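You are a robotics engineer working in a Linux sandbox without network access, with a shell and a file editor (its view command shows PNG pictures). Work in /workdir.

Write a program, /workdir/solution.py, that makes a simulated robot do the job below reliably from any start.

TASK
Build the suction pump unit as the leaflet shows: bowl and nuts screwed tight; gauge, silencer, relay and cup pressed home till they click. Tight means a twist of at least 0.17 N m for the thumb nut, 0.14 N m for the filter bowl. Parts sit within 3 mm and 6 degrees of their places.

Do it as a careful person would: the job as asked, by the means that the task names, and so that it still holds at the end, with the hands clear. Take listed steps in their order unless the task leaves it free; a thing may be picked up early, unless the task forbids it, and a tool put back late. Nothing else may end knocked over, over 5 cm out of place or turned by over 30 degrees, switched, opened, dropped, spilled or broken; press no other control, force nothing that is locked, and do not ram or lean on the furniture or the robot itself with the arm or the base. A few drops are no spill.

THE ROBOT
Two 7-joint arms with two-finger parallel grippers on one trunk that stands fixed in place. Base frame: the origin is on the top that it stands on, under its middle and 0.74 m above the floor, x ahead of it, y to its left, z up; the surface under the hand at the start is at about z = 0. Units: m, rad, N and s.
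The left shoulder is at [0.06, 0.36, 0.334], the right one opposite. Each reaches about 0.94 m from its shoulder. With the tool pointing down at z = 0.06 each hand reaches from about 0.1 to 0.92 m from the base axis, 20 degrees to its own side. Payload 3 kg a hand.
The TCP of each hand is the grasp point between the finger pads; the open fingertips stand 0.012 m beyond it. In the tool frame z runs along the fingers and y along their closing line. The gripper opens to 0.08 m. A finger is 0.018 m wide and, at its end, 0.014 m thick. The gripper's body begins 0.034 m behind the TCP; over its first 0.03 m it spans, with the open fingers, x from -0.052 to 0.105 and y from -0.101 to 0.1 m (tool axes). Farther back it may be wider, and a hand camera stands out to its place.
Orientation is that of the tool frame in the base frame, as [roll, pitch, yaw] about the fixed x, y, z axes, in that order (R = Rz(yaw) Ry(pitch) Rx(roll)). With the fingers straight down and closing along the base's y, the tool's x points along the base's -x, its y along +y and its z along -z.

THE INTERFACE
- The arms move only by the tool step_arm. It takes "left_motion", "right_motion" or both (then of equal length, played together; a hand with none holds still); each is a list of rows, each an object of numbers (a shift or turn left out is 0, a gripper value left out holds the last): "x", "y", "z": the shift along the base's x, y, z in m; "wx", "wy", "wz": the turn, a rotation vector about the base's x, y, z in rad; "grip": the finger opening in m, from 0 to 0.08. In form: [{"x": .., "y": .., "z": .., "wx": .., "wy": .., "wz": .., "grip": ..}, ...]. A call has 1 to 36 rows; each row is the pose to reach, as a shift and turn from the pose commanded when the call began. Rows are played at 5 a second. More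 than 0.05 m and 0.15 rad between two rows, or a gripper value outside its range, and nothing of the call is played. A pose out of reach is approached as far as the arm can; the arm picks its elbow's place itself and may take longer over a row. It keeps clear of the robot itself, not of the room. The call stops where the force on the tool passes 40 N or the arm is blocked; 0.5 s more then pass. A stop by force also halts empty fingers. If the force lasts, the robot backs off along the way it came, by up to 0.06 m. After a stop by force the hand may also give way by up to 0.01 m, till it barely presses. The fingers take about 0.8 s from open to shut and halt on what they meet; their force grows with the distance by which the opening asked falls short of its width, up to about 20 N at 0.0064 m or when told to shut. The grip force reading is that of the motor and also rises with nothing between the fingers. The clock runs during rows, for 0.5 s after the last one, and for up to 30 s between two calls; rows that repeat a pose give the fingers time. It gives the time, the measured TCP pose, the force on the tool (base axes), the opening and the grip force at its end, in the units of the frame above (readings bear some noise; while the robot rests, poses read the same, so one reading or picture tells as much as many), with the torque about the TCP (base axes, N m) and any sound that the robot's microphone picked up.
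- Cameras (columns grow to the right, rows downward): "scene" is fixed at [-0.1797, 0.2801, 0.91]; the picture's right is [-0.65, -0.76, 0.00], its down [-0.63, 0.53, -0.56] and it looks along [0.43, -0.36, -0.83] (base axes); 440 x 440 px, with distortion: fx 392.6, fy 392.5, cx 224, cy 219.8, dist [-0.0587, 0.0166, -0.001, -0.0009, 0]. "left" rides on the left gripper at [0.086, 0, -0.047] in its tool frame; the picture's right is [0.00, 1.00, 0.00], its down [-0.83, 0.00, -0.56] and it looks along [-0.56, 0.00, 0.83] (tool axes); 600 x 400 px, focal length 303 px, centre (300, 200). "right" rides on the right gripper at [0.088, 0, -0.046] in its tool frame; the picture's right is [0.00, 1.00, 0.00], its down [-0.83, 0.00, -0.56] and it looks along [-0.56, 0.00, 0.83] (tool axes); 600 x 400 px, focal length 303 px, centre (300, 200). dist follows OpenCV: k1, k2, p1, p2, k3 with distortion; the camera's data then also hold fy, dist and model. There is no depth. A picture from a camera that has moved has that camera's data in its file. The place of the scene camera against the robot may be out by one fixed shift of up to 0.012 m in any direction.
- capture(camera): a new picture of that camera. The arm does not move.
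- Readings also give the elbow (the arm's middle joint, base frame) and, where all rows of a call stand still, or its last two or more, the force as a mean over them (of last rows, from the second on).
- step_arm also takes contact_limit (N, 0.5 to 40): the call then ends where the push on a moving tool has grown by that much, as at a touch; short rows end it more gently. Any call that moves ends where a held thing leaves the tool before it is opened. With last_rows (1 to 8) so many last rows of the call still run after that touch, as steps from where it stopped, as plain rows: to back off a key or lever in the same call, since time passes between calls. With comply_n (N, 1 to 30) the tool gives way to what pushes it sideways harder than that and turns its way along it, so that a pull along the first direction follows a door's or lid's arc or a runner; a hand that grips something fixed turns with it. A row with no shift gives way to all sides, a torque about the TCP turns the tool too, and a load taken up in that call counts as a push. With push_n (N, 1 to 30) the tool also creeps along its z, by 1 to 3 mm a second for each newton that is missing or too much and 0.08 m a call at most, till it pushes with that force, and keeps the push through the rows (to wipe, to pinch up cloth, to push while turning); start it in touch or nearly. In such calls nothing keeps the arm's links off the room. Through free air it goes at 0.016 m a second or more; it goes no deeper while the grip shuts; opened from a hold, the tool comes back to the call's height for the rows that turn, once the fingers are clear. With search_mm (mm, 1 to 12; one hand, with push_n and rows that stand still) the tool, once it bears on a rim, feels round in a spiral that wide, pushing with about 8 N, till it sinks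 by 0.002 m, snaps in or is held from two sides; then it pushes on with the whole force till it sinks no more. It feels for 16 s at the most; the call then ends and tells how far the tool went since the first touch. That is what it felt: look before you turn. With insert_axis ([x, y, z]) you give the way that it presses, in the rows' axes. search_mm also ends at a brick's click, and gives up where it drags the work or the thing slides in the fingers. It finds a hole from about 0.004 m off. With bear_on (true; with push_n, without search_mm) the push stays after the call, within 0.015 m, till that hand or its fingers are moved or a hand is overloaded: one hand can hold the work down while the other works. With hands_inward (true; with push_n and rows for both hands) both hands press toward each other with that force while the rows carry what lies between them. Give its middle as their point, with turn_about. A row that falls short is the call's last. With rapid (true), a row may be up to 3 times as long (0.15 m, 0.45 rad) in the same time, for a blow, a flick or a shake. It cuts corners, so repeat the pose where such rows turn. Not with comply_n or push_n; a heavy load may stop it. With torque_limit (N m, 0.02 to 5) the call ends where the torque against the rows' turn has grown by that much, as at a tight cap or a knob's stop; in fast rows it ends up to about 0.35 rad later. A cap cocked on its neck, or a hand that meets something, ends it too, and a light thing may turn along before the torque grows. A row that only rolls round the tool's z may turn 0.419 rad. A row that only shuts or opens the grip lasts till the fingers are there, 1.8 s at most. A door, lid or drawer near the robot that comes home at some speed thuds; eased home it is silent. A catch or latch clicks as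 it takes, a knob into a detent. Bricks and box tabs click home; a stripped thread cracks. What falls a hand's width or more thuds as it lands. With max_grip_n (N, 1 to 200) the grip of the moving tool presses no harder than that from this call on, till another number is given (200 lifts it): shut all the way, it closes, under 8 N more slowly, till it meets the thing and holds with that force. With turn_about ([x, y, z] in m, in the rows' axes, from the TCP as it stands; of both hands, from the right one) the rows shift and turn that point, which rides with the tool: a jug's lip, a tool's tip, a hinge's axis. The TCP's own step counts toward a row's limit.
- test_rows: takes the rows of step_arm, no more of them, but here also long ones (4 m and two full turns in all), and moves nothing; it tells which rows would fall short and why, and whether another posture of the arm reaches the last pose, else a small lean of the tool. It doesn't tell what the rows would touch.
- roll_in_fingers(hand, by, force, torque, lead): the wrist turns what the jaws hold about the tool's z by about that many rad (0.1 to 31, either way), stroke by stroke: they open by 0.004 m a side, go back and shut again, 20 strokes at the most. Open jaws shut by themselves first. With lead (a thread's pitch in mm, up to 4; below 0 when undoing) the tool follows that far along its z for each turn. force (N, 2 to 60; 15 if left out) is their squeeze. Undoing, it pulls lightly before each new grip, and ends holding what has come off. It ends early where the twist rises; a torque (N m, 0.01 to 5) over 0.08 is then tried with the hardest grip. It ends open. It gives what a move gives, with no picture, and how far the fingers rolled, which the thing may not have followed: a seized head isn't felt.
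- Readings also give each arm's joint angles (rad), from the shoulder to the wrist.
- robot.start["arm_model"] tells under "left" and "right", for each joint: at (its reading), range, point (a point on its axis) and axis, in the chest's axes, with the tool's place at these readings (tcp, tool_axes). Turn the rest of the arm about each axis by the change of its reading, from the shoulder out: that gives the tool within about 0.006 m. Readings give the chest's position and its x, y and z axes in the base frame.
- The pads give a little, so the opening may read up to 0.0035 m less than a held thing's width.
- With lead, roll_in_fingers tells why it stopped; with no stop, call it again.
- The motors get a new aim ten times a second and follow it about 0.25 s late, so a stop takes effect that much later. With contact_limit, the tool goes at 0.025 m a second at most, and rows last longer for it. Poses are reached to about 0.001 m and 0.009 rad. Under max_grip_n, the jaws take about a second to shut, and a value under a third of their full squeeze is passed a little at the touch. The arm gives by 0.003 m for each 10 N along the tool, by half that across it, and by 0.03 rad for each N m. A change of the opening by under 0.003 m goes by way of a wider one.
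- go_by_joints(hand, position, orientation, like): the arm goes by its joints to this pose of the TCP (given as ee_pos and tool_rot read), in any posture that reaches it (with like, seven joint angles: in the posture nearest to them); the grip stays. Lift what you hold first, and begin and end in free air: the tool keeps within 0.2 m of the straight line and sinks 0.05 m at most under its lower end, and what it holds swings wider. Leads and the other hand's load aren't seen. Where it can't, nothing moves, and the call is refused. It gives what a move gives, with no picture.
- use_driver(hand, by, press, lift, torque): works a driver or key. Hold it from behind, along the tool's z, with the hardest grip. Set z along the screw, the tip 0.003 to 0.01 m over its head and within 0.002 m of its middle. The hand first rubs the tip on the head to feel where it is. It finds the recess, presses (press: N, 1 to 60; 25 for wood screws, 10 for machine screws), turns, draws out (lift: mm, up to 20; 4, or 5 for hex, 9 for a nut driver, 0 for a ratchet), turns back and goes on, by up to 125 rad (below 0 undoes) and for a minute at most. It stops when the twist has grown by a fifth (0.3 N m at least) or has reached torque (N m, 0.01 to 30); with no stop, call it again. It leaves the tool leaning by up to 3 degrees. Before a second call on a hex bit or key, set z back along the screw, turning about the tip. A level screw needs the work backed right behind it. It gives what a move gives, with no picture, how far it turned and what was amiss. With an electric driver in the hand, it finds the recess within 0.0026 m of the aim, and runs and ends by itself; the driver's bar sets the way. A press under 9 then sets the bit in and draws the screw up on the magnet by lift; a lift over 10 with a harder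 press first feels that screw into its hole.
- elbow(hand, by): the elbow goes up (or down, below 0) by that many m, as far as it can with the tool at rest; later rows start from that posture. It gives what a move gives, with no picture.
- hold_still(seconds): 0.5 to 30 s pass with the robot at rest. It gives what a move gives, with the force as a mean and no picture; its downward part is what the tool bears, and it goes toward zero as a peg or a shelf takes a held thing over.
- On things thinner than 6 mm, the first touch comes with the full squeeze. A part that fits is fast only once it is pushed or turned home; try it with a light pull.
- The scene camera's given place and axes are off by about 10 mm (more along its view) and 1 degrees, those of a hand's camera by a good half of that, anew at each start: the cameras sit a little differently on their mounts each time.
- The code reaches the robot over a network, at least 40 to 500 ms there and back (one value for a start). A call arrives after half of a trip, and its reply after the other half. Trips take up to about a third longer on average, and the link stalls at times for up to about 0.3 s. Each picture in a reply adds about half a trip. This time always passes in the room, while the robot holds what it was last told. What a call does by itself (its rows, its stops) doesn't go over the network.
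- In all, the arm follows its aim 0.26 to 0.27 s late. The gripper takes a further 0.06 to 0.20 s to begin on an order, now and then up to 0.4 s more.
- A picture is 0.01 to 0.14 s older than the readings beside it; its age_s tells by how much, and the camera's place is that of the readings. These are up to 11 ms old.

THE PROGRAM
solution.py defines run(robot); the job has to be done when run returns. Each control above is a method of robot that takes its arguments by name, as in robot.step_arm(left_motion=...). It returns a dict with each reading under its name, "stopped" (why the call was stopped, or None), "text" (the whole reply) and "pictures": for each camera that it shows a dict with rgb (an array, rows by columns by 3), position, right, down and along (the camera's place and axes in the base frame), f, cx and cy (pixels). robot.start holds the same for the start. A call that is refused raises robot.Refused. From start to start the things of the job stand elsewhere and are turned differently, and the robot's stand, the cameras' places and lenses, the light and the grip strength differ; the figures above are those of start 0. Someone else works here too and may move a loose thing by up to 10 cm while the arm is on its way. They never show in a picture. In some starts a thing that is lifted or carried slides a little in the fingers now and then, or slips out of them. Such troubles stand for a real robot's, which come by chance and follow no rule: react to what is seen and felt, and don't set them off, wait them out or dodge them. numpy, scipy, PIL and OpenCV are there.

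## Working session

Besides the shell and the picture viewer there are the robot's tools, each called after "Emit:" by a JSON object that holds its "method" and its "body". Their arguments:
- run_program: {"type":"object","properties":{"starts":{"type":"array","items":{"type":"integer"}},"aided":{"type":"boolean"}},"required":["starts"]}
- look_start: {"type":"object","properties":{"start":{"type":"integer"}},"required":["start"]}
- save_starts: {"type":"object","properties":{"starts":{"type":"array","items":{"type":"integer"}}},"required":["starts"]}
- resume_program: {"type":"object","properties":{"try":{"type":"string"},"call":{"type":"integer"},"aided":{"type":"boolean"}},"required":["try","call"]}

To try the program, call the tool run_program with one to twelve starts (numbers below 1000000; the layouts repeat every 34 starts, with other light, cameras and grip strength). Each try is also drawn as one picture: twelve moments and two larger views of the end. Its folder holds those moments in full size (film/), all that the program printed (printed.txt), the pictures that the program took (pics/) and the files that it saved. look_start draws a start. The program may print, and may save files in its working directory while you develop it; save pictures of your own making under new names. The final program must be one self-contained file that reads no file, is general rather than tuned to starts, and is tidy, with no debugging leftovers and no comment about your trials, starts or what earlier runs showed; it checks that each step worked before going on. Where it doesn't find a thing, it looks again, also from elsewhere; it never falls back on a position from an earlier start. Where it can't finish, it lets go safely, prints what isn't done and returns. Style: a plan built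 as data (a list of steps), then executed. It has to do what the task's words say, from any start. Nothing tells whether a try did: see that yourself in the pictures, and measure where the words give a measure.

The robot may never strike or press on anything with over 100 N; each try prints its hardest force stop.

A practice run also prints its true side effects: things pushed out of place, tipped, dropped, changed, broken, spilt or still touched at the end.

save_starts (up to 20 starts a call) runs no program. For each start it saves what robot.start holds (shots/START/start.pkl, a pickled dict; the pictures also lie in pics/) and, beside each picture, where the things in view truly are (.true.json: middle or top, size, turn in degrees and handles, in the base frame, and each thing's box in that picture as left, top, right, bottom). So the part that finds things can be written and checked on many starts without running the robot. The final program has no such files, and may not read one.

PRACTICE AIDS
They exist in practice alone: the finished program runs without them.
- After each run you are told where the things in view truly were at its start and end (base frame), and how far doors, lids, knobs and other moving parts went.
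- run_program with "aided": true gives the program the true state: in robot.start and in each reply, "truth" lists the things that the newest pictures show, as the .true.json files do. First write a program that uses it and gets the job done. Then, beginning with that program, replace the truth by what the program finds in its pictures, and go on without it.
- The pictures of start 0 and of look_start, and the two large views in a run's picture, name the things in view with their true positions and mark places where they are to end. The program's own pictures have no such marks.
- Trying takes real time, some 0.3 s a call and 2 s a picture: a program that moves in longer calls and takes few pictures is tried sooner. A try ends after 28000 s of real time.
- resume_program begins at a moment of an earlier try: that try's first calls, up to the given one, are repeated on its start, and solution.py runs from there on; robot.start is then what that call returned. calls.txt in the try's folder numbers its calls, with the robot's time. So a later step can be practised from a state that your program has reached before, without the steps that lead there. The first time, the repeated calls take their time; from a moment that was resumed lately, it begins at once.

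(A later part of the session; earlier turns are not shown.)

```bash
cd /workdir; cat src/c_arms.py src/e_body.py
```

```text
# ---------------------------------------------------------------- the arms' geometry

HANDS = ('right', 'left')
OTHER = {'left': 'right', 'right': 'left'}
BASES = {'left': np.array([0.06, 0.36, 0.0]), 'right': np.array([0.06, -0.36, 0.0])}
LINKS = [frame(turn(0, twist * QUARTER), (a, 0, 0)) @ shift(0, 0, d) for twist, a, d in (
    (0, 0, 0.334), (-1, 0, 0), (1, 0, 0.316), (1, 0.0825, 0), (-1, -0.0825, 0.384), (1, 0, 0), (1, 0.088, 0))]
TOOL = frame(turn(2, np.pi), (0, 0, 0.207))
# Joint angle = reading * sign + offset.
JOINT_SIGNS = {'left': np.array([-1, 1, -1, -1, -1, -1, -1]), 'right': np.array([1, 1, 1, -1, 1, -1, 1])}
JOINT_OFFSETS = np.array([0, 0, 0, 0, 0, np.pi, 0])

# Balls that cover each link: link, x, y, z, radius.
BALLS = np.array([
    (0, 0, -75, 0, 57), (0, 0, -20, 0, 60), (0, 0, -15, -70, 62), (0, 0, 0, -120, 60), (0, 0, 0, -170, 60),
    (1, 0, 0, 20, 60), (1, 0, 0, 75, 57), (1, 0, -70, 20, 62), (1, 0, -120, 0, 60), (1, 0, -170, 0, 58),
    (2, 0, 0, -100, 60), (2, 20, 10, -55, 60), (2, 82, 60, 0, 55), (2, 70, 25, -10, 58),
    (3, 0, 0, 20, 57), (3, 0, 0, 60, 55), (3, -50, 40, 20, 60), (3, -82, 95, 0, 60),
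    (4, 0, 0, -230, 60), (4, 0, 30, -190, 52), (4, 0, 70, -140, 37), (4, 0, 80, -100, 36), (4, 0, 85, -55, 40),
    (4, 0, 80, 0, 52), (4, 0, 35, 0, 52),
    (5, 0, 0, 5, 52), (5, 45, 10, 0, 52), (5, 88, 40, 0, 50), (5, 88, -15, 0, 48),
    (6, 0, 0, 75, 48), (6, 0, 65, 82, 27), (6, 0, -65, 88, 20)], float)
BALL_LINKS, BALL_CENTRES, BALL_RADII = BALLS[:, 0].astype(int), BALLS[:, 1:4] * MM, BALLS[:, 4] * MM
HAND_BALLS = np.array([(0, y, -64, 42) for y in (-75, -25, 25, 75)] + [
    (92, 0, -54, 26), (50, 0, -75, 22), (-35, 0, -63, 32), (0, 35, -10, 32), (0, -35, -10, 32)]) * MM
# The hand as boxes in the tool frame: x0, x1, y0, y1, z0, z1. A finger's y counts from its pad.
PALM_BOXES = [(-23, 23, -102, 102, -100, -34), (-31, 31, -45, 45, -100, -70), (-52, -20, -19, 19, -83, -42),
              (73, 107, -15, 15, -72, -35), (20, 80, -7, 7, -95, -58)]
FINGER_BOXES = [(-9, 9, 0, 14, -5, 12), (-9, 9, 4, 18, -11, -5), (-10, 10, 9, 22, -18, -11), (-10.5, 10.5, 10, 26, -34, -18)]
WRIST_BOXES = [(-44, 44, -44, 44, -215, -100), (-28, 28, -92, -40, -150, -98), (-20, 20, 40, 85, -135, -100)]
POLE = Thing('pole', Shape(
    Solid(rod(22, 100, 100, at=(-14, 0), sides=8).lower, rod(30, 900, 900, at=(-155, 0), sides=8).lower, 'dark'),
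    slab(-210, -70, -90, 90, 780, 1100, 'dark'), rod(54, 0, 45, 'grey', (-8, 0), sides=12),
    rod(48, 45, 80, 'dark', (-8, 0), sides=8), slab(-125, 64, -30, 30, 72, 110, 'dark'), spacing=1))
FEET = Thing('feet', Shape(*[s for y in (-360, 360) for s in (
    rod(80, 0, 140, 'white', (58, y), flare=62, sides=12),
    slab(-96, 58, y - 96, y + 96, 0, 20), slab(-75, 58, y - 82, y + 82, 20, 95))], spacing=1))
# The robot's controls keep these balls of a hand (x, y, z, radius), and one at each fingertip, off a line in each foot.
GUARDS = np.array([(x, side * y, z, radius) for side in (1, -1) for x, y, z, radius in (
    (109, 12, -69, 97), (95, 11, -52, 99), (-45, 12, -49, 105), (10, 91, -48, 107), (-10, 91, -48, 107),
    (0, 0, -158, 153), (0, 64, -121, 125))]) * MM
FOOT_LINES = np.vstack([np.linspace((0.0655, y, 0.063), (0.0655, y, 0.132), 6) for y in (0.3536, -0.3536)])
RESTS = {hand: np.array([[swivel, -0.6, 0, -2.0, 0, 1.5, 0], [swivel, -0.5, 0, -2.2, 0, 1.7, 0]])
         for hand, swivel in (('left', 0.6), ('right', 0.0))}


def forward(hand, q):
    """The poses of the seven links and of the tool, for one posture or an array of postures."""
    q = np.asarray(q, float)
    pose, poses = shift(BASES[hand]), []
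    for k, link in enumerate(LINKS):
        pose = pose @ link @ spin(q[..., k])
        poses.append(pose)
    return np.stack(poses + [pose @ TOOL], -3)


def inverse(hand, pose, q7):
    """The two postures that reach a tool pose for each angle of the last joint; NaN where there is none."""
    wrist = pose @ inv(TOOL) @ spin(-q7) @ inv(LINKS[6])
    to_shoulder = BASES[hand] + LINKS[0][:3, 3] - wrist[..., :3, 3]
    offset, upper, fore = LINKS[3][0, 3], -LINKS[2][1, 3], LINKS[4][1, 3]
    a, b = np.hypot(upper, offset), np.hypot(fore, offset)
    with np.errstate(invalid='ignore'):
        q4 = (np.arccos((a * a + b * b - norm(to_shoulder) ** 2) / (2 * a * b))
              + np.arctan2(upper, offset) + np.arctan2(fore, offset) - 2 * np.pi)
        in4 = turn(2, -q4) @ [-offset, -upper, 0] - [-offset, fore, 0]
        in6 = np.einsum('...ji,...j->...i', wrist[..., :3, :3], to_shoulder)
        spread = np.arccos(in4[..., 1] / norm(in6[..., :2]))
    postures = []
    for side in (1, -1):
        q6 = (np.arctan2(in6[..., 0], in6[..., 1]) + side * spread + 1) % (2 * np.pi) - 1
        r5 = wrist[..., :3, :3] @ turn(2, -q6) @ turn(0, -QUARTER)
        in5 = np.einsum('...ji,...j->...i', r5, to_shoulder) * np.sign(in4[..., :1])
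        q5 = np.arctan2(-in5[..., 1], in5[..., 0])
        r3 = r5 @ turn(2, -q5) @ turn(0, QUARTER) @ turn(2, -q4) @ turn(0, -QUARTER)
        for lean in (1, -1):
            q1 = np.arctan2(lean * r3[..., 1, 2], lean * r3[..., 0, 2])
            q2 = lean * np.arccos(np.clip(r3[..., 2, 2], -1, 1))
            q3 = np.arctan2(lean * r3[..., 2, 1], -lean * r3[..., 2, 0])
            postures.append(np.stack([q1, q2, q3, q4, q5, q6, q7 + 0 * q1], -1))
    return np.stack(postures, -2)


def follow(hand, q, poses):
    """The postures along a row of tool poses when the joints move as little as they can."""
    q, postures = np.array(q, float), []
    for pose in poses:
        for _ in range(3):
            links = forward(hand, q)
            axes, tool = links[:7, :3, 2], links[7]
            jacobian = np.hstack([np.cross(axes, tool[:3, 3] - links[:7, :3, 3]), axes]).T
            miss = np.r_[pose[:3, 3] - tool[:3, 3], rotvec(pose[:3, :3] @ tool[:3, :3].T)]
            q = q + jacobian.T @ np.linalg.solve(jacobian @ jacobian.T + 1e-4 * np.eye(6), miss)
        postures.append(q if norm(miss[:3]) < 0.003 else q * np.nan)
    return np.array(postures)


def waypoints(hand, start, goal):
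    """Postures from start to goal, so close together that the tool keeps near a straight line between them."""
    for pieces in range(int(np.abs(goal - start)[:6].max() / 1.2) + 1, 8):
        stops = np.linspace(start, goal, 8 * pieces + 1)
        track = forward(hand, stops)[:, 7, :3, 3]
        legs = [track[8 * k:8 * k + 9] for k in range(pieces)]
        if all(norm(leg - np.linspace(leg[0], leg[-1], 9)).max() < 0.12
               and leg[:, 2].min() > leg[[0, -1], 2].min() - 0.03 for leg in legs):
            break
    return stops[::8]


def link_balls(links):
    carriers = links[..., BALL_LINKS, :, :]
    return np.einsum('...bij,bj->...bi', carriers[..., :3, :3], BALL_CENTRES) + carriers[..., :3, 3]


def hand_boxes(opening, fingers_only=False):
    boxes = [] if fingers_only else list(PALM_BOXES)
    half = opening / 2 / MM
    for x0, x1, y0, y1, z0, z1 in FINGER_BOXES:
        boxes += [(x0, x1, half + y0, half + y1, z0, z1), (x0, x1, -half - y1, -half - y0, z0, z1)]
    return np.array(boxes).reshape(-1, 3, 2) * MM


def box_points(boxes, spacing):
    """Points along the edges of boxes."""
    points = []
    for box in boxes:
        ticks = [np.linspace(low, high, int((high - low) / spacing) + 2) for low, high in box]
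        grid = np.stack(np.meshgrid(*ticks), -1).reshape(-1, 3)
        points.append(grid[(grid[:, :, None] == box).any(2).sum(1) >= 2])
    return np.vstack(points)


@cache
def hand_model(opening):
    boxes = hand_boxes(opening)
    return boxes, box_points(boxes, 0.03)


def box_distance(boxes, points):
    """Signed distance from points to the nearest of some boxes."""
    middles, halves = (a.astype(np.float32)[..., None] for a in (boxes.mean(2), np.diff(boxes)[..., 0] / 2))
    flat, nearest = np.ascontiguousarray(points.reshape(-1, 3).T, np.float32), []
    for at in range(0, flat.shape[1] + 1, 2000):
        beyond = np.abs(flat[:, at:at + 2000] - middles) - halves
        nearest.append((np.sqrt((np.maximum(beyond, 0) ** 2).sum(1)) + np.minimum(beyond.max(1), 0)).min(0))
    return np.hstack(nearest).reshape(points.shape[:-1])


def arm_balls(hand, q):
    """Centres and radii of balls that cover an arm with its hand."""
    links = forward(hand, q)
    return np.vstack([link_balls(links), apply(links[7], HAND_BALLS[:, :3])]), np.r_[BALL_RADII, HAND_BALLS[:, 3]]


class Space:
    """What one arm has to keep clear of: furniture, the things on the table, the other arm and itself.

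    Gaps to the robot's own body are counted short, since its controls insist on more room there.
    """

    def __init__(self, hand, limits, furniture, things, other_q, shunned=()):
        self.hand, self.limits, self.furniture, self.shunned = hand, limits, furniture, shunned
        self.points = np.vstack([t.cloud() for t in things] + [np.full((1, 3), 9.0)]).astype(np.float32)
        self.points = self.points[self.points[:, 2] > 0.002]
        cells = np.unique(np.rint(self.points[self.points[:, 2] > 0.015] / 0.01) @ [1e6, 1e3, 1], return_index=True)[1]
        self.tree = cKDTree(self.points[self.points[:, 2] > 0.015][cells])
        self.balls, self.radii = arm_balls(OTHER[hand], other_q)

    def hand_gap(self, poses, opening, load=None, reach=0.04):
        """The room round the hand, and round a load given as points in the tool frame, at each tool pose."""
        boxes, probes = hand_model(round(opening, 3))
        if load is not None:
            bounds = np.stack([load.min(0), load.max(0)], -1)[None]
            boxes, probes = np.vstack([boxes, bounds]), np.vstack([probes, box_points(bounds, 0.03)])
        probes, back = apply(poses, probes), inv(poses).astype(np.float32)
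        low, high = probes.min(1) - reach, probes.max(1) + reach
        guards = np.vstack([GUARDS] + [(0, side * (opening / 2 + 0.007), 0.004, 0.111) for side in (1, -1)])
        guard = (norm(apply(poses, guards[:, :3])[:, :, None] - FOOT_LINES).min(2) - guards[:, 3]).min(1)
        gap = np.minimum(np.interp(guard, (-0.003, 0.009, 0.02), (-0.004, 0.008, 0.04)), probes[..., 2].min(1)).clip(None, reach)
        for thing in self.furniture + [POLE, FEET]:
            near = (gap > -0.008) & (thing.distance((low + high) / 2) < norm(high - low) / 2)
            if near.any():
                gap[near] = np.minimum(gap[near], thing.distance(probes[near]).min(1) - 0.002)
        near = (norm(self.balls - poses[:, None, :3, 3]) < 0.3).any(0)
        if near.any():
            gap = np.minimum(gap, (box_distance(boxes, apply(back, self.balls[near])) - self.radii[near]).min(1) - 0.025)
        live = np.flatnonzero((low[:, 2] < 0.1) & (gap > -min(reach, 0.008)))
        for part in np.array_split(live, len(live) // 24 + 1) if len(live) else ():
            near = self.points[((self.points > low[part].min(0)) & (self.points < high[part].max(0))).all(1)]
            x, y, z = local = np.swapaxes(back[part, :3, :3] @ near.T + back[part, :3, 3:], 0, 1)
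            below = boxes[len(PALM_BOXES):, :, 1].max(0) + reach
            k, point = np.nonzero((z < reach - 0.034) | (z < below[2]) & (np.abs(y) < below[1])
                                  & (np.abs(x) < np.abs(boxes[len(PALM_BOXES):, 0]).max() + reach))
            np.minimum.at(gap, part[k], box_distance(boxes, local[:, k, point].T))
        return gap

    def arm_gap(self, q):
        """The room round the arm's links in each posture."""
        links = forward(self.hand, q)
        balls = link_balls(links)
        free, far, near, inner = BALL_LINKS >= 2, BALL_LINKS >= 4, BALL_LINKS <= 1, BALL_LINKS <= 3
        gaps = [balls[:, free, 2] - BALL_RADII[free],
                self.tree.query(balls[:, far], distance_upper_bound=0.1)[0] - BALL_RADII[far] - 0.003,
                POLE.distance(balls[:, free]) - BALL_RADII[free],
                FEET.distance(balls[:, far]) - BALL_RADII[far] - 0.035,
                (norm(balls[:, :, None] - self.balls) - self.radii).min(2) - BALL_RADII - 0.02,
                (norm(balls[:, far, None] - balls[:, None, near]) - BALL_RADII[near]).min(2) - BALL_RADII[far] - 0.005,
                box_distance(hand_boxes(0.08), apply(inv(links[:, 7]), balls[:, inner])) - BALL_RADII[inner] - 0.015]
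        return np.hstack(gaps + [t.distance(balls[:, free]) - BALL_RADII[free] for t in self.furniture]).min(1)

    def joint_room(self, q):
        return np.nan_to_num(np.minimum(q - self.limits[0], self.limits[1] - q), nan=-1).min(-1)

    def allows(self, postures):
        return self.joint_room(postures).min() > 0.04 and self.arm_gap(postures).min() > 0.012

    def strain(self, q):
        """How awkward each posture is: twisted, folded, stretched, near a joint's end or like one that was refused."""
        room = np.minimum(q - self.limits[0], self.limits[1] - q)
        tight = np.maximum(0, 1 - room / [0.4, 0.3, 0.4, 0.3, 0.4, 0.4, 0.4])
        twist = q ** 2 @ [0.03, 0, 0.3, 0, 0.15, 0, 0.01]
        refused = sum(5.0 * (np.abs(q - other).max(-1) < 0.3) for other in self.shunned)
        return twist + 2 * (tight ** 2).sum(-1) + 4 * np.maximum(0, q[..., 3] + 0.9) ** 2 + refused

    def stigma(self, poses):
        """The cost of each tool pose for being like one that led to trouble."""
        bad = forward(self.hand, np.reshape(self.shunned, (-1, 7)))[:, 7]
        apart = np.abs(poses[:, None] - bad)[..., :3, :] / [0.2, 0.2, 0.2, 0.015]
        return 4.0 * (apart.max((2, 3)) < 1).sum(1)

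    def solutions(self, poses, step=0.1):
        """All postures within the joints' range that reach some tool poses, each with its pose's index."""
        q7 = np.arange(self.limits[0, 6] + 0.05, self.limits[1, 6] - 0.05, step)
        q = inverse(self.hand, poses[:, None], q7).reshape(len(poses), 4 * len(q7), 7)
        which, k = np.nonzero(self.joint_room(q) > 0.04)
        return which, q[which, k]

    def choices(self, which, q, costs, count, margin=0.012):
        """So many cheap postures with the links in the clear, all unlike each other: cost, pose's index, posture.

        Of those that differ only in the last joint, two are taken.
        """
        costs, kept = costs + self.strain(q), []
        waiting = np.argsort(costs)[:np.isfinite(costs).sum()]
        for _ in range(25):
            if not len(waiting) or len(kept) > count + 3:
                break
            batch, waiting = waiting[:80], waiting[80:]
            gaps = self.arm_gap(q[batch])
            costs[batch] += np.where(gaps > margin, 2 * np.maximum(0, 1 - gaps / 0.05) ** 2, np.inf)
            batch = batch[np.argsort(costs[batch])[:(gaps > margin).sum()]]
            while len(batch):
                best = q[batch[0]]
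                joints = 6 if any(np.abs(best - q[k])[:6].max() < 0.2 for k in kept) else 7
                kept.append(batch[0])
                batch, waiting = (some[np.abs(q[some] - best)[:, :joints].max(1) > 0.2] for some in (batch, waiting))
        return sorted(((costs[k], which[k], q[k]) for k in kept), key=first)[:count]

    def roomier(self, q, opening, load):
        """A posture near q from which the hand can swing off safely: q itself, unless the hand is close to something."""
        steps = 0.05 * unit(lattice((0, 1, -1), (0, 1, -1), (0, 1)))
        poses = shift(np.multiply.outer([0.25, 0.5, 1], steps)) @ forward(self.hand, q)[7]
        gaps = self.hand_gap(poses.reshape(-1, 4, 4), opening, load).reshape(3, -1)
        for k in np.argsort(-gaps.sum(0)) if gaps[0, 0] < 0.015 else ():
            if gaps[2, k] > gaps[0, 0] + 0.004 and gaps[:, k].min() > gaps[0, 0] - 0.001:
                if self.allows(line := follow(self.hand, q, poses[:, k])):
                    return line[-1]
        return q

    def route(self, start, goal, opening, load, trail):
        """Postures to pass on the way from start to goal, the goal included; None where there is no way.

        Ways grow from both ends: by lifting the hand, by chance, by the posture of rest and back along the arm's trail.
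        """
        def slack(q):
            hand = self.hand_gap(forward(self.hand, q)[:, 7], opening, load)
            return np.minimum(hand - 0.03, self.arm_gap(q) - 0.02)

        ends = np.array([start, goal])
        allowed = np.minimum(slack(ends), 0) - 0.002

        def clear(a, b):
            q = np.linspace(a, b, int(np.abs(b - a).max() / 0.05) + 2)
            away = np.abs(q[:, None] - ends).max(2)
            need = np.minimum((allowed + 0.02 * np.maximum(away - 0.3, 0)).min(1), 0)
            return all((slack(q[k::4]) >= need[k::4]).all() for k in (2, 0, 1, 3) if len(q) > k)

        if clear(start, goal):
            return [goal]
        random, trees = np.random.default_rng(len(self.shunned)), [[[start]], [[goal]]]
        lifted = [(side, follow(self.hand, q, shift(np.outer([0.04, 0.08, 0.12], UP)) @ forward(self.hand, q)[7])[-1])
                  for side, q in enumerate(ends)]
        known, chance = [(1, RESTS[self.hand][0])] + [(0, q) for q in trail[::-1]], [(0, None), (1, None)]
        for side, via in lifted + 8 * chance + known + 50 * chance:
            tree = trees[side]
            if via is None:
                root = tree[random.integers(len(tree))][-1]
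                via = root + random.uniform(0, 0.7) * (ends[1 - side] - root) + random.normal(0, 0.3, 7) - 0.15 * np.eye(7)[1]
            if self.joint_room(via) < 0.06 or self.strain(via) > 5 or slack(via[None])[0] < 0:
                continue
            joined = []
            for paths in (tree, trees[1 - side]):
                nearest = sorted(paths, key=lambda path: 0.3 * len(path) + norm(path[-1] - via))[:2]
                if not (path := next((path for path in nearest if clear(path[-1], via)), None)):
                    break
                joined.append(path)
            if len(joined) == 2:
                way = joined[0] + [via] + joined[1][::-1]
                return (way[::-1] if side else way)[1:]
            tree += [path + [via] for path in joined]
        return None


# ---------------------------------------------------------------- the robot

# With the upper arm leant farther back than this, the robot picks postures of its own, whose ways cannot be checked.
FARTHEST_BACK = -0.97


class Body:
    """The robot's controls and its latest readings."""

    def __init__(self, robot):
        self.robot, self.reading, self.clicks = robot, robot.start, 0
        self.limits = {h: np.sort(np.array(robot.start['arm_model'][h]['range']).T * JOINT_SIGNS[h] + JOINT_OFFSETS, 0)
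                       for h in HANDS}
        for lower, _ in self.limits.values():
            lower[1] = max(lower[1], FARTHEST_BACK)

    def call(self, control, **arguments):
        try:
            reply = getattr(self.robot, control)(**arguments)
        except self.robot.Refused as refusal:
            raise Trouble(f'{control} was refused: {refusal}') from None
        if 'clock' in reply:
            self.reading = reply
        self.clicks += any(sound in str(reply.get('heard')) for sound in ('click', 'snap'))
        return reply

    def joints(self, hand):
        return np.array(self.reading[hand + '_joint angles']) * JOINT_SIGNS[hand] + JOINT_OFFSETS

    def pose(self, hand):
        rot = Rotation.from_euler('xyz', self.reading[hand + '_tool_rot']).as_matrix()
        return frame(rot, self.reading[hand + '_ee_pos'])

    def opening(self, hand):
        return self.reading[hand + '_opening']

    def grip(self, hand, opening):
        self.call('step_arm', **{hand + '_motion': [{'grip': float(np.clip(opening, 0, 0.08))}]}, max_grip_n=200)

    def motion(self, hand, pose, pace=0.02, **fingers):
        """The rows that take the tool straight to a pose, by so many metres each."""
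        start = self.pose(hand)
        way = np.r_[pose[:3, 3] - start[:3, 3], rotvec(pose[:3, :3] @ start[:3, :3].T)]
        count = min(36, int(max(norm(way[:3]) / pace, norm(way[3:]) / 0.13)) + 1)
        return {hand + '_motion': [dict(zip(('x', 'y', 'z', 'wx', 'wy', 'wz'), (way * (k + 1) / count).tolist()), **fingers)
                                   for k in range(count)]}

    def reaches(self, hand, pose):
        """Whether the robot would take the tool straight to a pose."""
        return 'would fall short' not in self.call('test_rows', **self.motion(hand, pose))['text']

    def glide(self, hand, pose, limit, pace=0.02):
        """Moves the tool straight to a pose, or until it pushes with so many newtons. Tells whether it got there."""
        reply = self.call('step_arm', **self.motion(hand, pose, pace), contact_limit=limit)
        return not reply['stopped'] and norm(self.pose(hand)[:3, 3] - pose[:3, 3]) < 0.005

    def nudge(self, hand, offset, limit, pace=0.02):
        return self.glide(hand, shift(offset) @ self.pose(hand), limit, pace)

    def grope(self, hand):
        """Feels round in a spiral for the way down."""
        self.call('step_arm', **{hand + '_motion': [{'x': 0.0}] * 3}, push_n=8, search_mm=3, insert_axis=[0, 0, -1])

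    def wind(self, hand, pose, wide, stroke, shut, torque, pace=0.418, squeeze=200):
        """From a pose, grips, rolls the wrist by a stroke, lets go and rolls back. Tells whether it met the torque."""
        there, back = ([dict(zip(('wx', 'wy', 'wz'), (angle * pose[:3, 2]).tolist()))
                        for angle in np.linspace(*ends, int(np.ceil(stroke / step)) + 1)]
                       for ends, step in (((0, stroke), pace), ((stroke, 0), 0.418)))
        rows = [{**there[0], 'grip': shut}, *there[1:], back[0], {**back[0], 'grip': wide}, *back[1:]]
        reply = self.call('step_arm', **{hand + '_motion': rows}, torque_limit=torque, max_grip_n=squeeze)
        if reply['stopped'] or self.opening(hand) < wide - 0.002:
            self.grip(hand, wide)
            self.call('step_arm', **self.motion(hand, pose))
        return 'torque grew' in str(reply['stopped'])

    def swing_to(self, hand, q):
        """Goes to a posture by the joints. False if the robot refuses to."""
        pose = forward(hand, q)[7]
        try:
            reply = self.call('go_by_joints', hand=hand, position=pose[:3, 3].tolist(), orientation=euler(pose),
                              like=((q - JOINT_OFFSETS) * JOINT_SIGNS[hand]).tolist())
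        except Trouble:
            return False
        if reply['stopped']:
            raise Trouble(reply['stopped'])
        return True
```

```bash
cd /workdir; cat src/f_bench.py
```

```text
# ---------------------------------------------------------------- what is known about the bench

HEADINGS = np.arange(12) * np.pi / 6
SURE = 0.25


def fence(*solids):
    return Thing('fence', Shape(*solids, spacing=1))


# Routes keep above LOW_ZONE. Until the room has been measured, they also keep out of the zones where it might be.
LOW_ZONE = fence(slab(-200, 800, -1400, 700, 0, 50))
UNKNOWN_ZONES = fence(
    slab(-200, 800, -1400, 700, 0, 110), slab(700, 900, -1400, 900, 0, 1500),
    Solid(slab(450, 900, -1400, 400, 0, 0).lower, slab(650, 900, -1400, 400, 0, 320).upper, 'grey'))


def overlap(a, b):
    return min(a.distance(b.centre), b.distance(a.centre)) < 0.003


def behind_balls(eye, points, balls, radii):
    """Whether any of some balls lies between an eye and each point."""
    rays = points - eye
    along = np.clip(rays @ (balls - eye).T / (rays * rays).sum(1)[:, None], 0, 1)
    return (norm(eye + along[..., None] * rays[:, None] - balls) < radii).any(1)


class Bench:
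    """The room and the work as the cameras have shown them, and the ways to move and look among them."""

    def __init__(self, body, kit):
        self.body, self.kit, self.held = body, Counter(kit), None
        self.cameras = {h: Camera(h, inv(body.pose(h)) @ given_pose(body.reading['pictures'][h])) for h in HANDS}
        self.shunned, self.trails = ({hand: [] for hand in HANDS} for _ in range(2))
        self.wall, self.furniture, self.screens = -0.52, [UNKNOWN_ZONES], [FEET, POLE]
        self.chassis, self.boards, self.cables, self.fitted = None, [], [], []
        self.leads, self.last_seen = {}, {}

    # ---- the model

    def unfitted(self):
        """How many parts of each kind must be lying about."""
        return self.kit - Counter(part.name for part in self.fitted + [self.held] if part)

    def loose(self):
        """The likeliest reading of the leads: no two parts in one place, and no more of a kind than there are."""
        kept, left = [], self.unfitted()
        for lead in sorted(self.leads, key=self.leads.get, reverse=True):
            if left[lead.name] and not any(overlap(lead, other) for other in kept):
                kept.append(lead)
                left[lead.name] -= 1
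        return kept

    def assembly(self, without=None):
        """The chassis and the parts fitted to it, whose poses are kept in its frame."""
        parts = [t.at(self.chassis.pose @ t.pose) for t in self.fitted if t is not without]
        return [self.chassis] + parts if self.chassis else []

    def things(self, without=None):
        return self.assembly(without) + [t for t in self.boards + self.cables + self.loose() if t is not without]

    def space(self, hand, things, other_q=None, transit=False):
        walls = [fence(slab(-1000, 1000, -2000, self.wall / MM + 12 * transit, 0, 1500))] + self.furniture + [LOW_ZONE] * transit
        other_q = RESTS[OTHER[hand]][0] if other_q is None else other_q
        return Space(hand, self.body.limits[hand], walls, things, other_q, self.shunned[hand])

    def forget(self, thing):
        self.leads = {lead: score for lead, score in self.leads.items() if not overlap(lead, thing)}

    # ---- moving

    def travel(self, hand, postures, load=None):
        """Takes an arm through free air to the first of some postures that it can get to, and tells which."""
        body, opening, trail = self.body, self.body.opening(hand), self.trails[hand]
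        space = self.space(hand, self.things(), body.joints(OTHER[hand]), transit=True)

        def slide_to(q):
            return np.abs(q - body.joints(hand)).max() < 0.01 or body.glide(hand, forward(hand, q)[7], 8)

        def advance(start, q):
            """A leg that the robot refuses is halved, and the tool slides along the short piece that stays refused."""
            if body.swing_to(hand, q):
                return norm((forward(hand, body.joints(hand)) - forward(hand, q))[:, :3, 3]).max() < 0.04
            if np.abs(q - start).max() > 0.3:
                return advance(start, (start + q) / 2) and advance((start + q) / 2, q)
            pose = forward(hand, q)[7]
            line = follow(hand, body.joints(hand), between(body.pose(hand), pose, [0.33, 0.67, 1]))
            return space.allows(line) and np.abs(line[-1] - q).max() < 0.35 and body.reaches(hand, pose) and slide_to(q)

        def swing_to(q):
            trail.append(body.joints(hand))
            stops = waypoints(hand, trail[-1], q)
            if not (arrived := all(map(advance, stops, stops[1:]))):
                self.shunned[hand].append(q)
            return arrived

        slide_to(space.roomier(body.joints(hand), opening, load))
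        for k, q in enumerate(postures[:5]):
            goal = space.roomier(q, opening, load)
            for _ in range(2):
                if not (way := space.route(body.joints(hand), goal, opening, load, trail[-12:])):
                    break
                if all(map(swing_to, way)) and (goal is q or slide_to(q)):
                    return k
        self.shunned[hand] += list(postures[:5])
        raise Trouble(f'the {hand} arm found no way')

    def park(self, hand):
        if np.abs(self.body.joints(hand) - RESTS[hand])[:, :6].max(1).min() > 0.1:
            self.travel(hand, RESTS[hand])
        self.trails[hand].clear()

    def free_spots(self, name):
        """Level spots with room all round for a part, other than where it was, the best first."""
        spots = lattice(np.arange(0.16, 0.52, 0.02), np.arange(self.wall + 0.12, 0.3, 0.02), [0.004])
        spots = spots[norm((spots - self.last_seen[name])[:, :2]) > 0.05]
        ring = spots[:, None] + 0.035 * turn(2, HEADINGS)[:, 0]
        on_board = np.min([board.distance(ring) for board in self.boards], 0) < 0
        spots[:, 2] = BOARD_TOP * on_board[:, 0]
        raised = np.vstack([points[points[:, 2] > BOARD_TOP * (t in self.boards) + 0.002, :2]
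                            for t in self.things() for points in [t.cloud()]])
        room = np.min([cKDTree(raised).query(spots[:, :2])[0], FEET.distance(spots) - 0.06]
                      + [t.distance(spots + 0.004 * UP) - 0.03 for t in self.screens], 0)
        remote = norm(spots - self.chassis.centre) + 2 * np.maximum(0, np.abs(spots[:, 1]) - 0.25)
        return spots[np.argsort(0.05 * remote + 0.05 * np.ptp(on_board * 1, axis=1) - np.minimum(room, 0.11))]

    # ---- looking

    def snap(self, hand):
        picture = self.body.call('capture', camera=hand)['pictures'][hand]
        other = self.holder() if self.held and self.held.hand != hand else ()
        return View(picture, self.cameras[hand], self.body.pose(hand), self.body.opening(hand), other)

    def look(self, target, distance, tilt, hands=None, headings=HEADINGS, unlike=(), cover=None):
        """A picture of a point from about that far off and that far from plumb, or None if no camera gets there.

        It is taken from another side than the views in unlike, and shows as many of the points in cover as it can.
        """
        target = np.asarray(target, float)
        reach, heading, pitch, lean = lattice(distance * np.array([1, 1.25, 1.55]), headings,
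                                              tilt + np.array([0, -0.25, 0.25, 0.5]), (0, 0.4, -0.4)).T
        rots = turn(2, heading) @ turn(0, lean) @ turn(1, np.arccos(MOUNT[2, 2]) - pitch) @ DOWN
        tools = frame(rots, target - reach[:, None] * (rots @ MOUNT[:3, 2]) - rots @ MOUNT[:3, 3])
        eyes = tools @ MOUNT
        costs = 2 * np.abs(angle_between(-eyes[:, :3, 2], UP) - tilt) + 8 * (reach - distance)
        for view in unlike:
            costs += 3 * np.maximum(0, 0.9 - angle_between(eyes[:, :3, 2], view.pose[:3, 2]))
            costs += np.maximum(0, 1.2 - angle_between(eyes[:, :3, 0], view.pose[:3, 0]))
        if cover is not None:
            local = apply(inv(eyes), cover[norm(cover - target) < 0.35])
            costs -= 3 * (np.abs(local[..., :2]) < local[..., 2:] * [0.8, 0.5]).all(-1).mean(1)
        near = [t for t in self.things() if t.distance(target) > 0.008] + self.holder()
        for thing, offset in product(self.screens + near, ((0.012, 0, 0), (-0.012, 0, 0), (0, 0.012, 0), (0, -0.012, 0))):
            costs += thing.hides(eyes[:, :3, 3], np.tile(target + offset, (len(eyes), 1)))
        for hand in hands or sorted(HANDS, key=lambda h: norm(BASES[h] - target) + 0.1 * (h == 'left')):
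            space = self.space(hand, self.things(), self.body.joints(OTHER[hand]) if self.held else None, transit=True)
            usable = np.flatnonzero(space.hand_gap(tools, 0.08) > 0.02)
            usable = usable[np.argsort(costs[usable])[:150]]
            which, q = space.solutions(tools[usable], 0.2)
            prices = costs[usable][which] + 0.3 * np.abs(q - self.body.joints(hand)).max(1)
            prices[space.strain(q) > 4] = np.inf
            postures = [q for _, k, q in space.choices(which, q, prices, 10, 0.02)
                        if not self.behind_arm(hand, q, eyes[usable[k], :3, 3], target[None])[0]]
            try:
                if postures:
                    self.held or self.park(OTHER[hand])
                    self.travel(hand, postures)
                    return self.snap(hand)
            except Trouble:
                continue
        return None

    def holder(self):
        """The hand that holds a part, if one does, as a thing that hides others."""
        hands = [self.held.hand] if self.held else []
        return [Thing('hand', hand_shape(round(self.body.opening(hand), 4)), self.body.pose(hand)) for hand in hands]

    def both_views(self, target):
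        """Pictures of the held part: by its hand's camera and, if it can get there, by the other one from aslant."""
        hand = self.held.hand
        heading = np.arctan2(*self.body.pose(hand)[1::-1, 1])
        side = self.look(target, 0.21, 1.0, [OTHER[hand]], heading + np.radians([35, -35, 55, -55, 125, -125, 145, -145]))
        self.park(OTHER[hand])
        return [self.snap(hand)] + [side] * bool(side)

    @staticmethod
    def behind_arm(hand, q, eye, points):
        upper = BALL_LINKS <= 4
        return behind_balls(eye, points, link_balls(forward(hand, q))[upper], BALL_RADII[upper])

    def look_round(self, target, sights, hands=None):
        """Pictures of a point from different sides, one for each distance and tilt as far as they can be had."""
        views = []
        for distance, tilt in sights:
            views += filter(None, [self.look(target, distance, tilt, hands, unlike=views)])
        return views

    def sweep(self, distance, tilt, least, near=None):
        """Pictures that cover the table, those near a point first, till no patch of so many unseen spots is left."""
        unseen = lattice(np.arange(-0.02, 0.6, 0.025), np.arange(self.wall + 0.02, 0.36, 0.025), [0.02])
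        unseen = unseen[np.min([t.distance(unseen) for t in self.screens], 0) > 0.012]
        while len(unseen):
            crowd = (norm(unseen[:, None] - unseen) < 0.6 * distance).sum(1)
            if crowd.max() < least:
                return
            target = unseen[(crowd / (1 if near is None else 0.03 + norm(unseen - near))).argmax()]
            view, done = self.look(target, distance, tilt, cover=unseen), norm(unseen - target) < 0.06
            if view:
                seen = view.shows(unseen, self.screens, 30) & (norm(unseen - view.eye) < 1.4 * distance)
                for hand in HANDS:
                    seen &= ~self.behind_arm(hand, self.body.joints(hand), view.eye, unseen)
                done |= seen
                yield view
            unseen = unseen[~done]

    # ---- getting to know the bench

    def survey(self):
        """Finds the room, the chassis, the boards and the parts, and calibrates the cameras on the chassis."""
        self.chassis, self.boards, self.leads = None, [], {}
        self.park('left')
        walls = [self.look((0.3, -0.6, 0), 0.45, 0.75, ['right'], [-QUARTER])]
        if walls[0] is None:
            raise Trouble('the side wall could not be looked at')
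        self.wall = (wall_foot(walls) or self.wall - 0.025) + 0.025
        fronts = self.front_views(0.42)
        overviews = list(self.sweep(0.34, 0, 12))
        self.find_chassis(overviews)
        self.wall = wall_foot(walls + overviews) or self.wall
        self.find_furniture(fronts)
        self.find_boards(overviews)
        for view in overviews:
            self.notice(view, KINDS)

    def find_furniture(self, views):
        leaflet, panel = Thing('leaflet', LEAFLET), Thing('panel', PANEL)
        for distance in (0.5, 0.36, None):
            options = [[locate(leaflet, views, (0.54, y, -1.8), (0.72, y + 0.08, -1.35)) for y in self.wall + ticks(0.2, 0.1) + 0.4],
                       [locate(panel, views, (0.35, self.wall + 0.6, 0), (0.6, self.wall + 1.0, 0), 0.02)]]
            leaflet, panel = (max((fit(t, views, (5, 4, 3, 2), FLAT) for t in kind), key=lambda t: agreement(t, views))
                              for kind in options)
            if min(agreement(leaflet, views), agreement(panel, views)) > 0.3:
                break
            if not distance:
                raise Trouble('the leaflet and the switch panel were not made out')
            views = self.front_views(distance) or views
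        stand = Thing('stand', LEAFLET_STAND, leaflet.pose)
        back = max(0.7, apply(stand.pose, stand.shape.corners)[:, 0].max())
        self.furniture = [stand, panel, fence(slab(back / MM, 1200, -1400, 900, 0, 1500))]
        self.screens, self.cables = [FEET, POLE, stand, panel], [Thing('cables', CABLES, panel.pose)]

    def front_views(self, distance):
        return [view for y, hand in ((self.wall + 0.42, 'right'), (self.wall + 0.85, 'left'))
                if (view := self.look((0.5, y, 0), distance, 0.55, [hand, OTHER[hand]], [0, 0.4, -0.4]))]

    def find_chassis(self, views):
        rough = locate(Thing('chassis', CHASSIS), views, (0.1, self.wall + 0.1, -np.pi), (0.5, 0.25, np.pi))
        self.chassis = rough
        sights = ((0.24, 0.58), (0.24, 0.3), (0.16, 0.58), (0.18, 0.75))
        close = [view for hand in HANDS for view in self.look_round(rough.centre - 0.02 * UP, sights, [hand])]
        if any(sum(view.camera is camera for view in close) < 2 for camera in self.cameras.values()):
            raise Trouble('the chassis could not be looked at with both cameras')
        options = [rough.at(rough.pose @ spin(angle)) for angle in (0, np.pi)]
        self.chassis = calibrate(options, close, views)
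        if agreement(self.chassis, close) < 0.35:
            raise Trouble('the chassis was not made out')

    def find_boards(self, views):
        """Finds two patches of wood, and tells by their edges which is the small board and which the large."""
        taken, readings, score = [self.chassis], [], cache(partial(agreement, views=views, occluders=self.screens))
        for _ in range(2):
            rough = locate(Thing('board', SMALL_BOARD), views, (0.1, self.wall + 0.05, 0), (0.5, 0.3, np.pi),
                           allowed=lambda spots: np.min([t.distance(spots) for t in taken], 0) > 0.05)
            readings.append([max((fit(relocate(Thing('board', shape, rough.pose @ spin(angle)), views, 0.045, 0.15),
                                      views, (6, 4, 3, 2), FLAT, self.screens) for angle in (0, QUARTER)), key=score)
                             for shape in (SMALL_BOARD, LARGE_BOARD)])
            taken.append(max(readings[-1], key=score))
        small, large = max(((a[0], b[1]) for a, b in (readings, readings[::-1])), key=lambda pair: sum(map(score, pair)))
        laden = either_way(Thing('board', LADEN_BOARD, large.pose), views, self.screens)
        self.boards = [either_way(small, views, self.screens), large.at(laden.pose)]

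    # ---- finding the parts

    def notice(self, view, names, on_chassis=False):
        """Notes the parts of some kinds that a picture seems to show."""
        solid = self.screens + ([] if on_chassis else [self.chassis])

        def allowed(spots):
            inside = (spots[:, 0] > -0.1) & (spots[:, 0] < 0.7) & (spots[:, 1] > self.wall) & (spots[:, 1] < 0.5)
            seen = view.shows(spots, self.screens)
            return inside & seen & (np.min([t.distance(spots * [1, 1, 0.2]) for t in solid], 0) > 0)

        for name in names:
            for score, thing in sightings(view, name, allowed):
                rivals = [lead for lead in self.leads if lead.name == name and overlap(lead, thing)]
                if score > max([0.2] + [self.leads[lead] for lead in rivals]) and not self.in_assembly(thing):
                    self.leads = {lead: s for lead, s in self.leads.items() if lead not in rivals} | {thing: score}

    def in_assembly(self, thing):
        """Whether a supposed part is really a piece of the chassis or one of the parts fitted to it."""
        return any(t.distance(thing.centre) < (0.015 if t.name == thing.name else 0) for t in self.assembly())

    def missing(self):
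        return list(self.unfitted() - Counter(lead.name for lead in self.loose()))

    def examine(self, lead):
        """Looks closely at a lead from two sides, and corrects or drops it and the leads round it."""
        views = self.look_round(lead.centre, [(0.16, 0.58)] * 2)
        self.last_seen[lead.name] = lead.centre
        if len(views) < 2:
            del self.leads[lead]
            return []
        self.boards = [fit(board, views, (4, 3, 2), FLAT, self.things(board)) if board.distance(lead.centre) < 0.06 else board
                       for board in self.boards]
        studied = []
        for old in [t for t in self.leads if norm(t.centre - lead.centre) < 0.13]:
            occluders = self.screens + [t for t in self.things() if t.name in KINDS and not overlap(t, old)] + [self.chassis]
            if old is lead or all(view.shows(old.centre[None], occluders, 35)[0] for view in views):
                del self.leads[old]
                score, thing = study(old.name, views, old.centre, occluders)
                if score > SURE:
                    self.leads[thing] = score + 0.15
                    studied += [thing] * (old is lead)
        for view in views:
            self.notice(view, set(self.missing() + [lead.name] * (not studied)))
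        return studied

    def follow_leads(self, name):
        for _ in range(6):
            leads = [t for t in self.loose() if t.name == name] or [t for t in self.leads if t.name == name]
            if not leads:
                return None
            for thing in self.examine(max(leads, key=self.leads.get)):
                if thing in self.loose():
                    return thing
                self.leads.pop(thing, None)
        return None

    def find(self, name):
        """A loose part of a kind, seen closely just now. If no lead is borne out, the table is searched again."""
        if thing := self.follow_leads(name):
            return thing
        for distance, tilt in ((0.28, 0.1), (0.24, 0.55)):
            for view in self.sweep(distance, tilt, 1, self.last_seen.get(name)):
                self.notice(view, set(self.missing() + [name]), on_chassis=True)
                if thing := self.follow_leads(name):
                    return thing
        raise Trouble(f'no {name} was found')

    def refit_chassis(self, views, occluders=()):
        """Corrects the chassis's pose from close pictures, and tells how far that moved it."""
        old, occluders = self.chassis, [*occluders, *self.assembly()[1:]]
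        score = partial(agreement, views=views, occluders=occluders)
        options = [fit(old, views, reaches, FLAT, occluders) for reaches in ((3, 2, 1.5), (8, 6, 4, 3, 2, 1.5))]
        if len(views) < 2 and score(old) > 0.7 * max(map(score, options)) > 0.3:
            return 0.0
        if max(map(score, options)) < 0.45:
            options += [fit(relocate(old, views, *span), views, (5, 3, 2, 1.5), FLAT, occluders)
                        for span in ((0.015, 0.1), (0.1, 0.4))]
        if score(new := max(options, key=score)) < 0.25:
            raise Trouble('the chassis is not where it was')
        self.chassis = new
        return norm(new.cloud() - old.cloud()).max()
```

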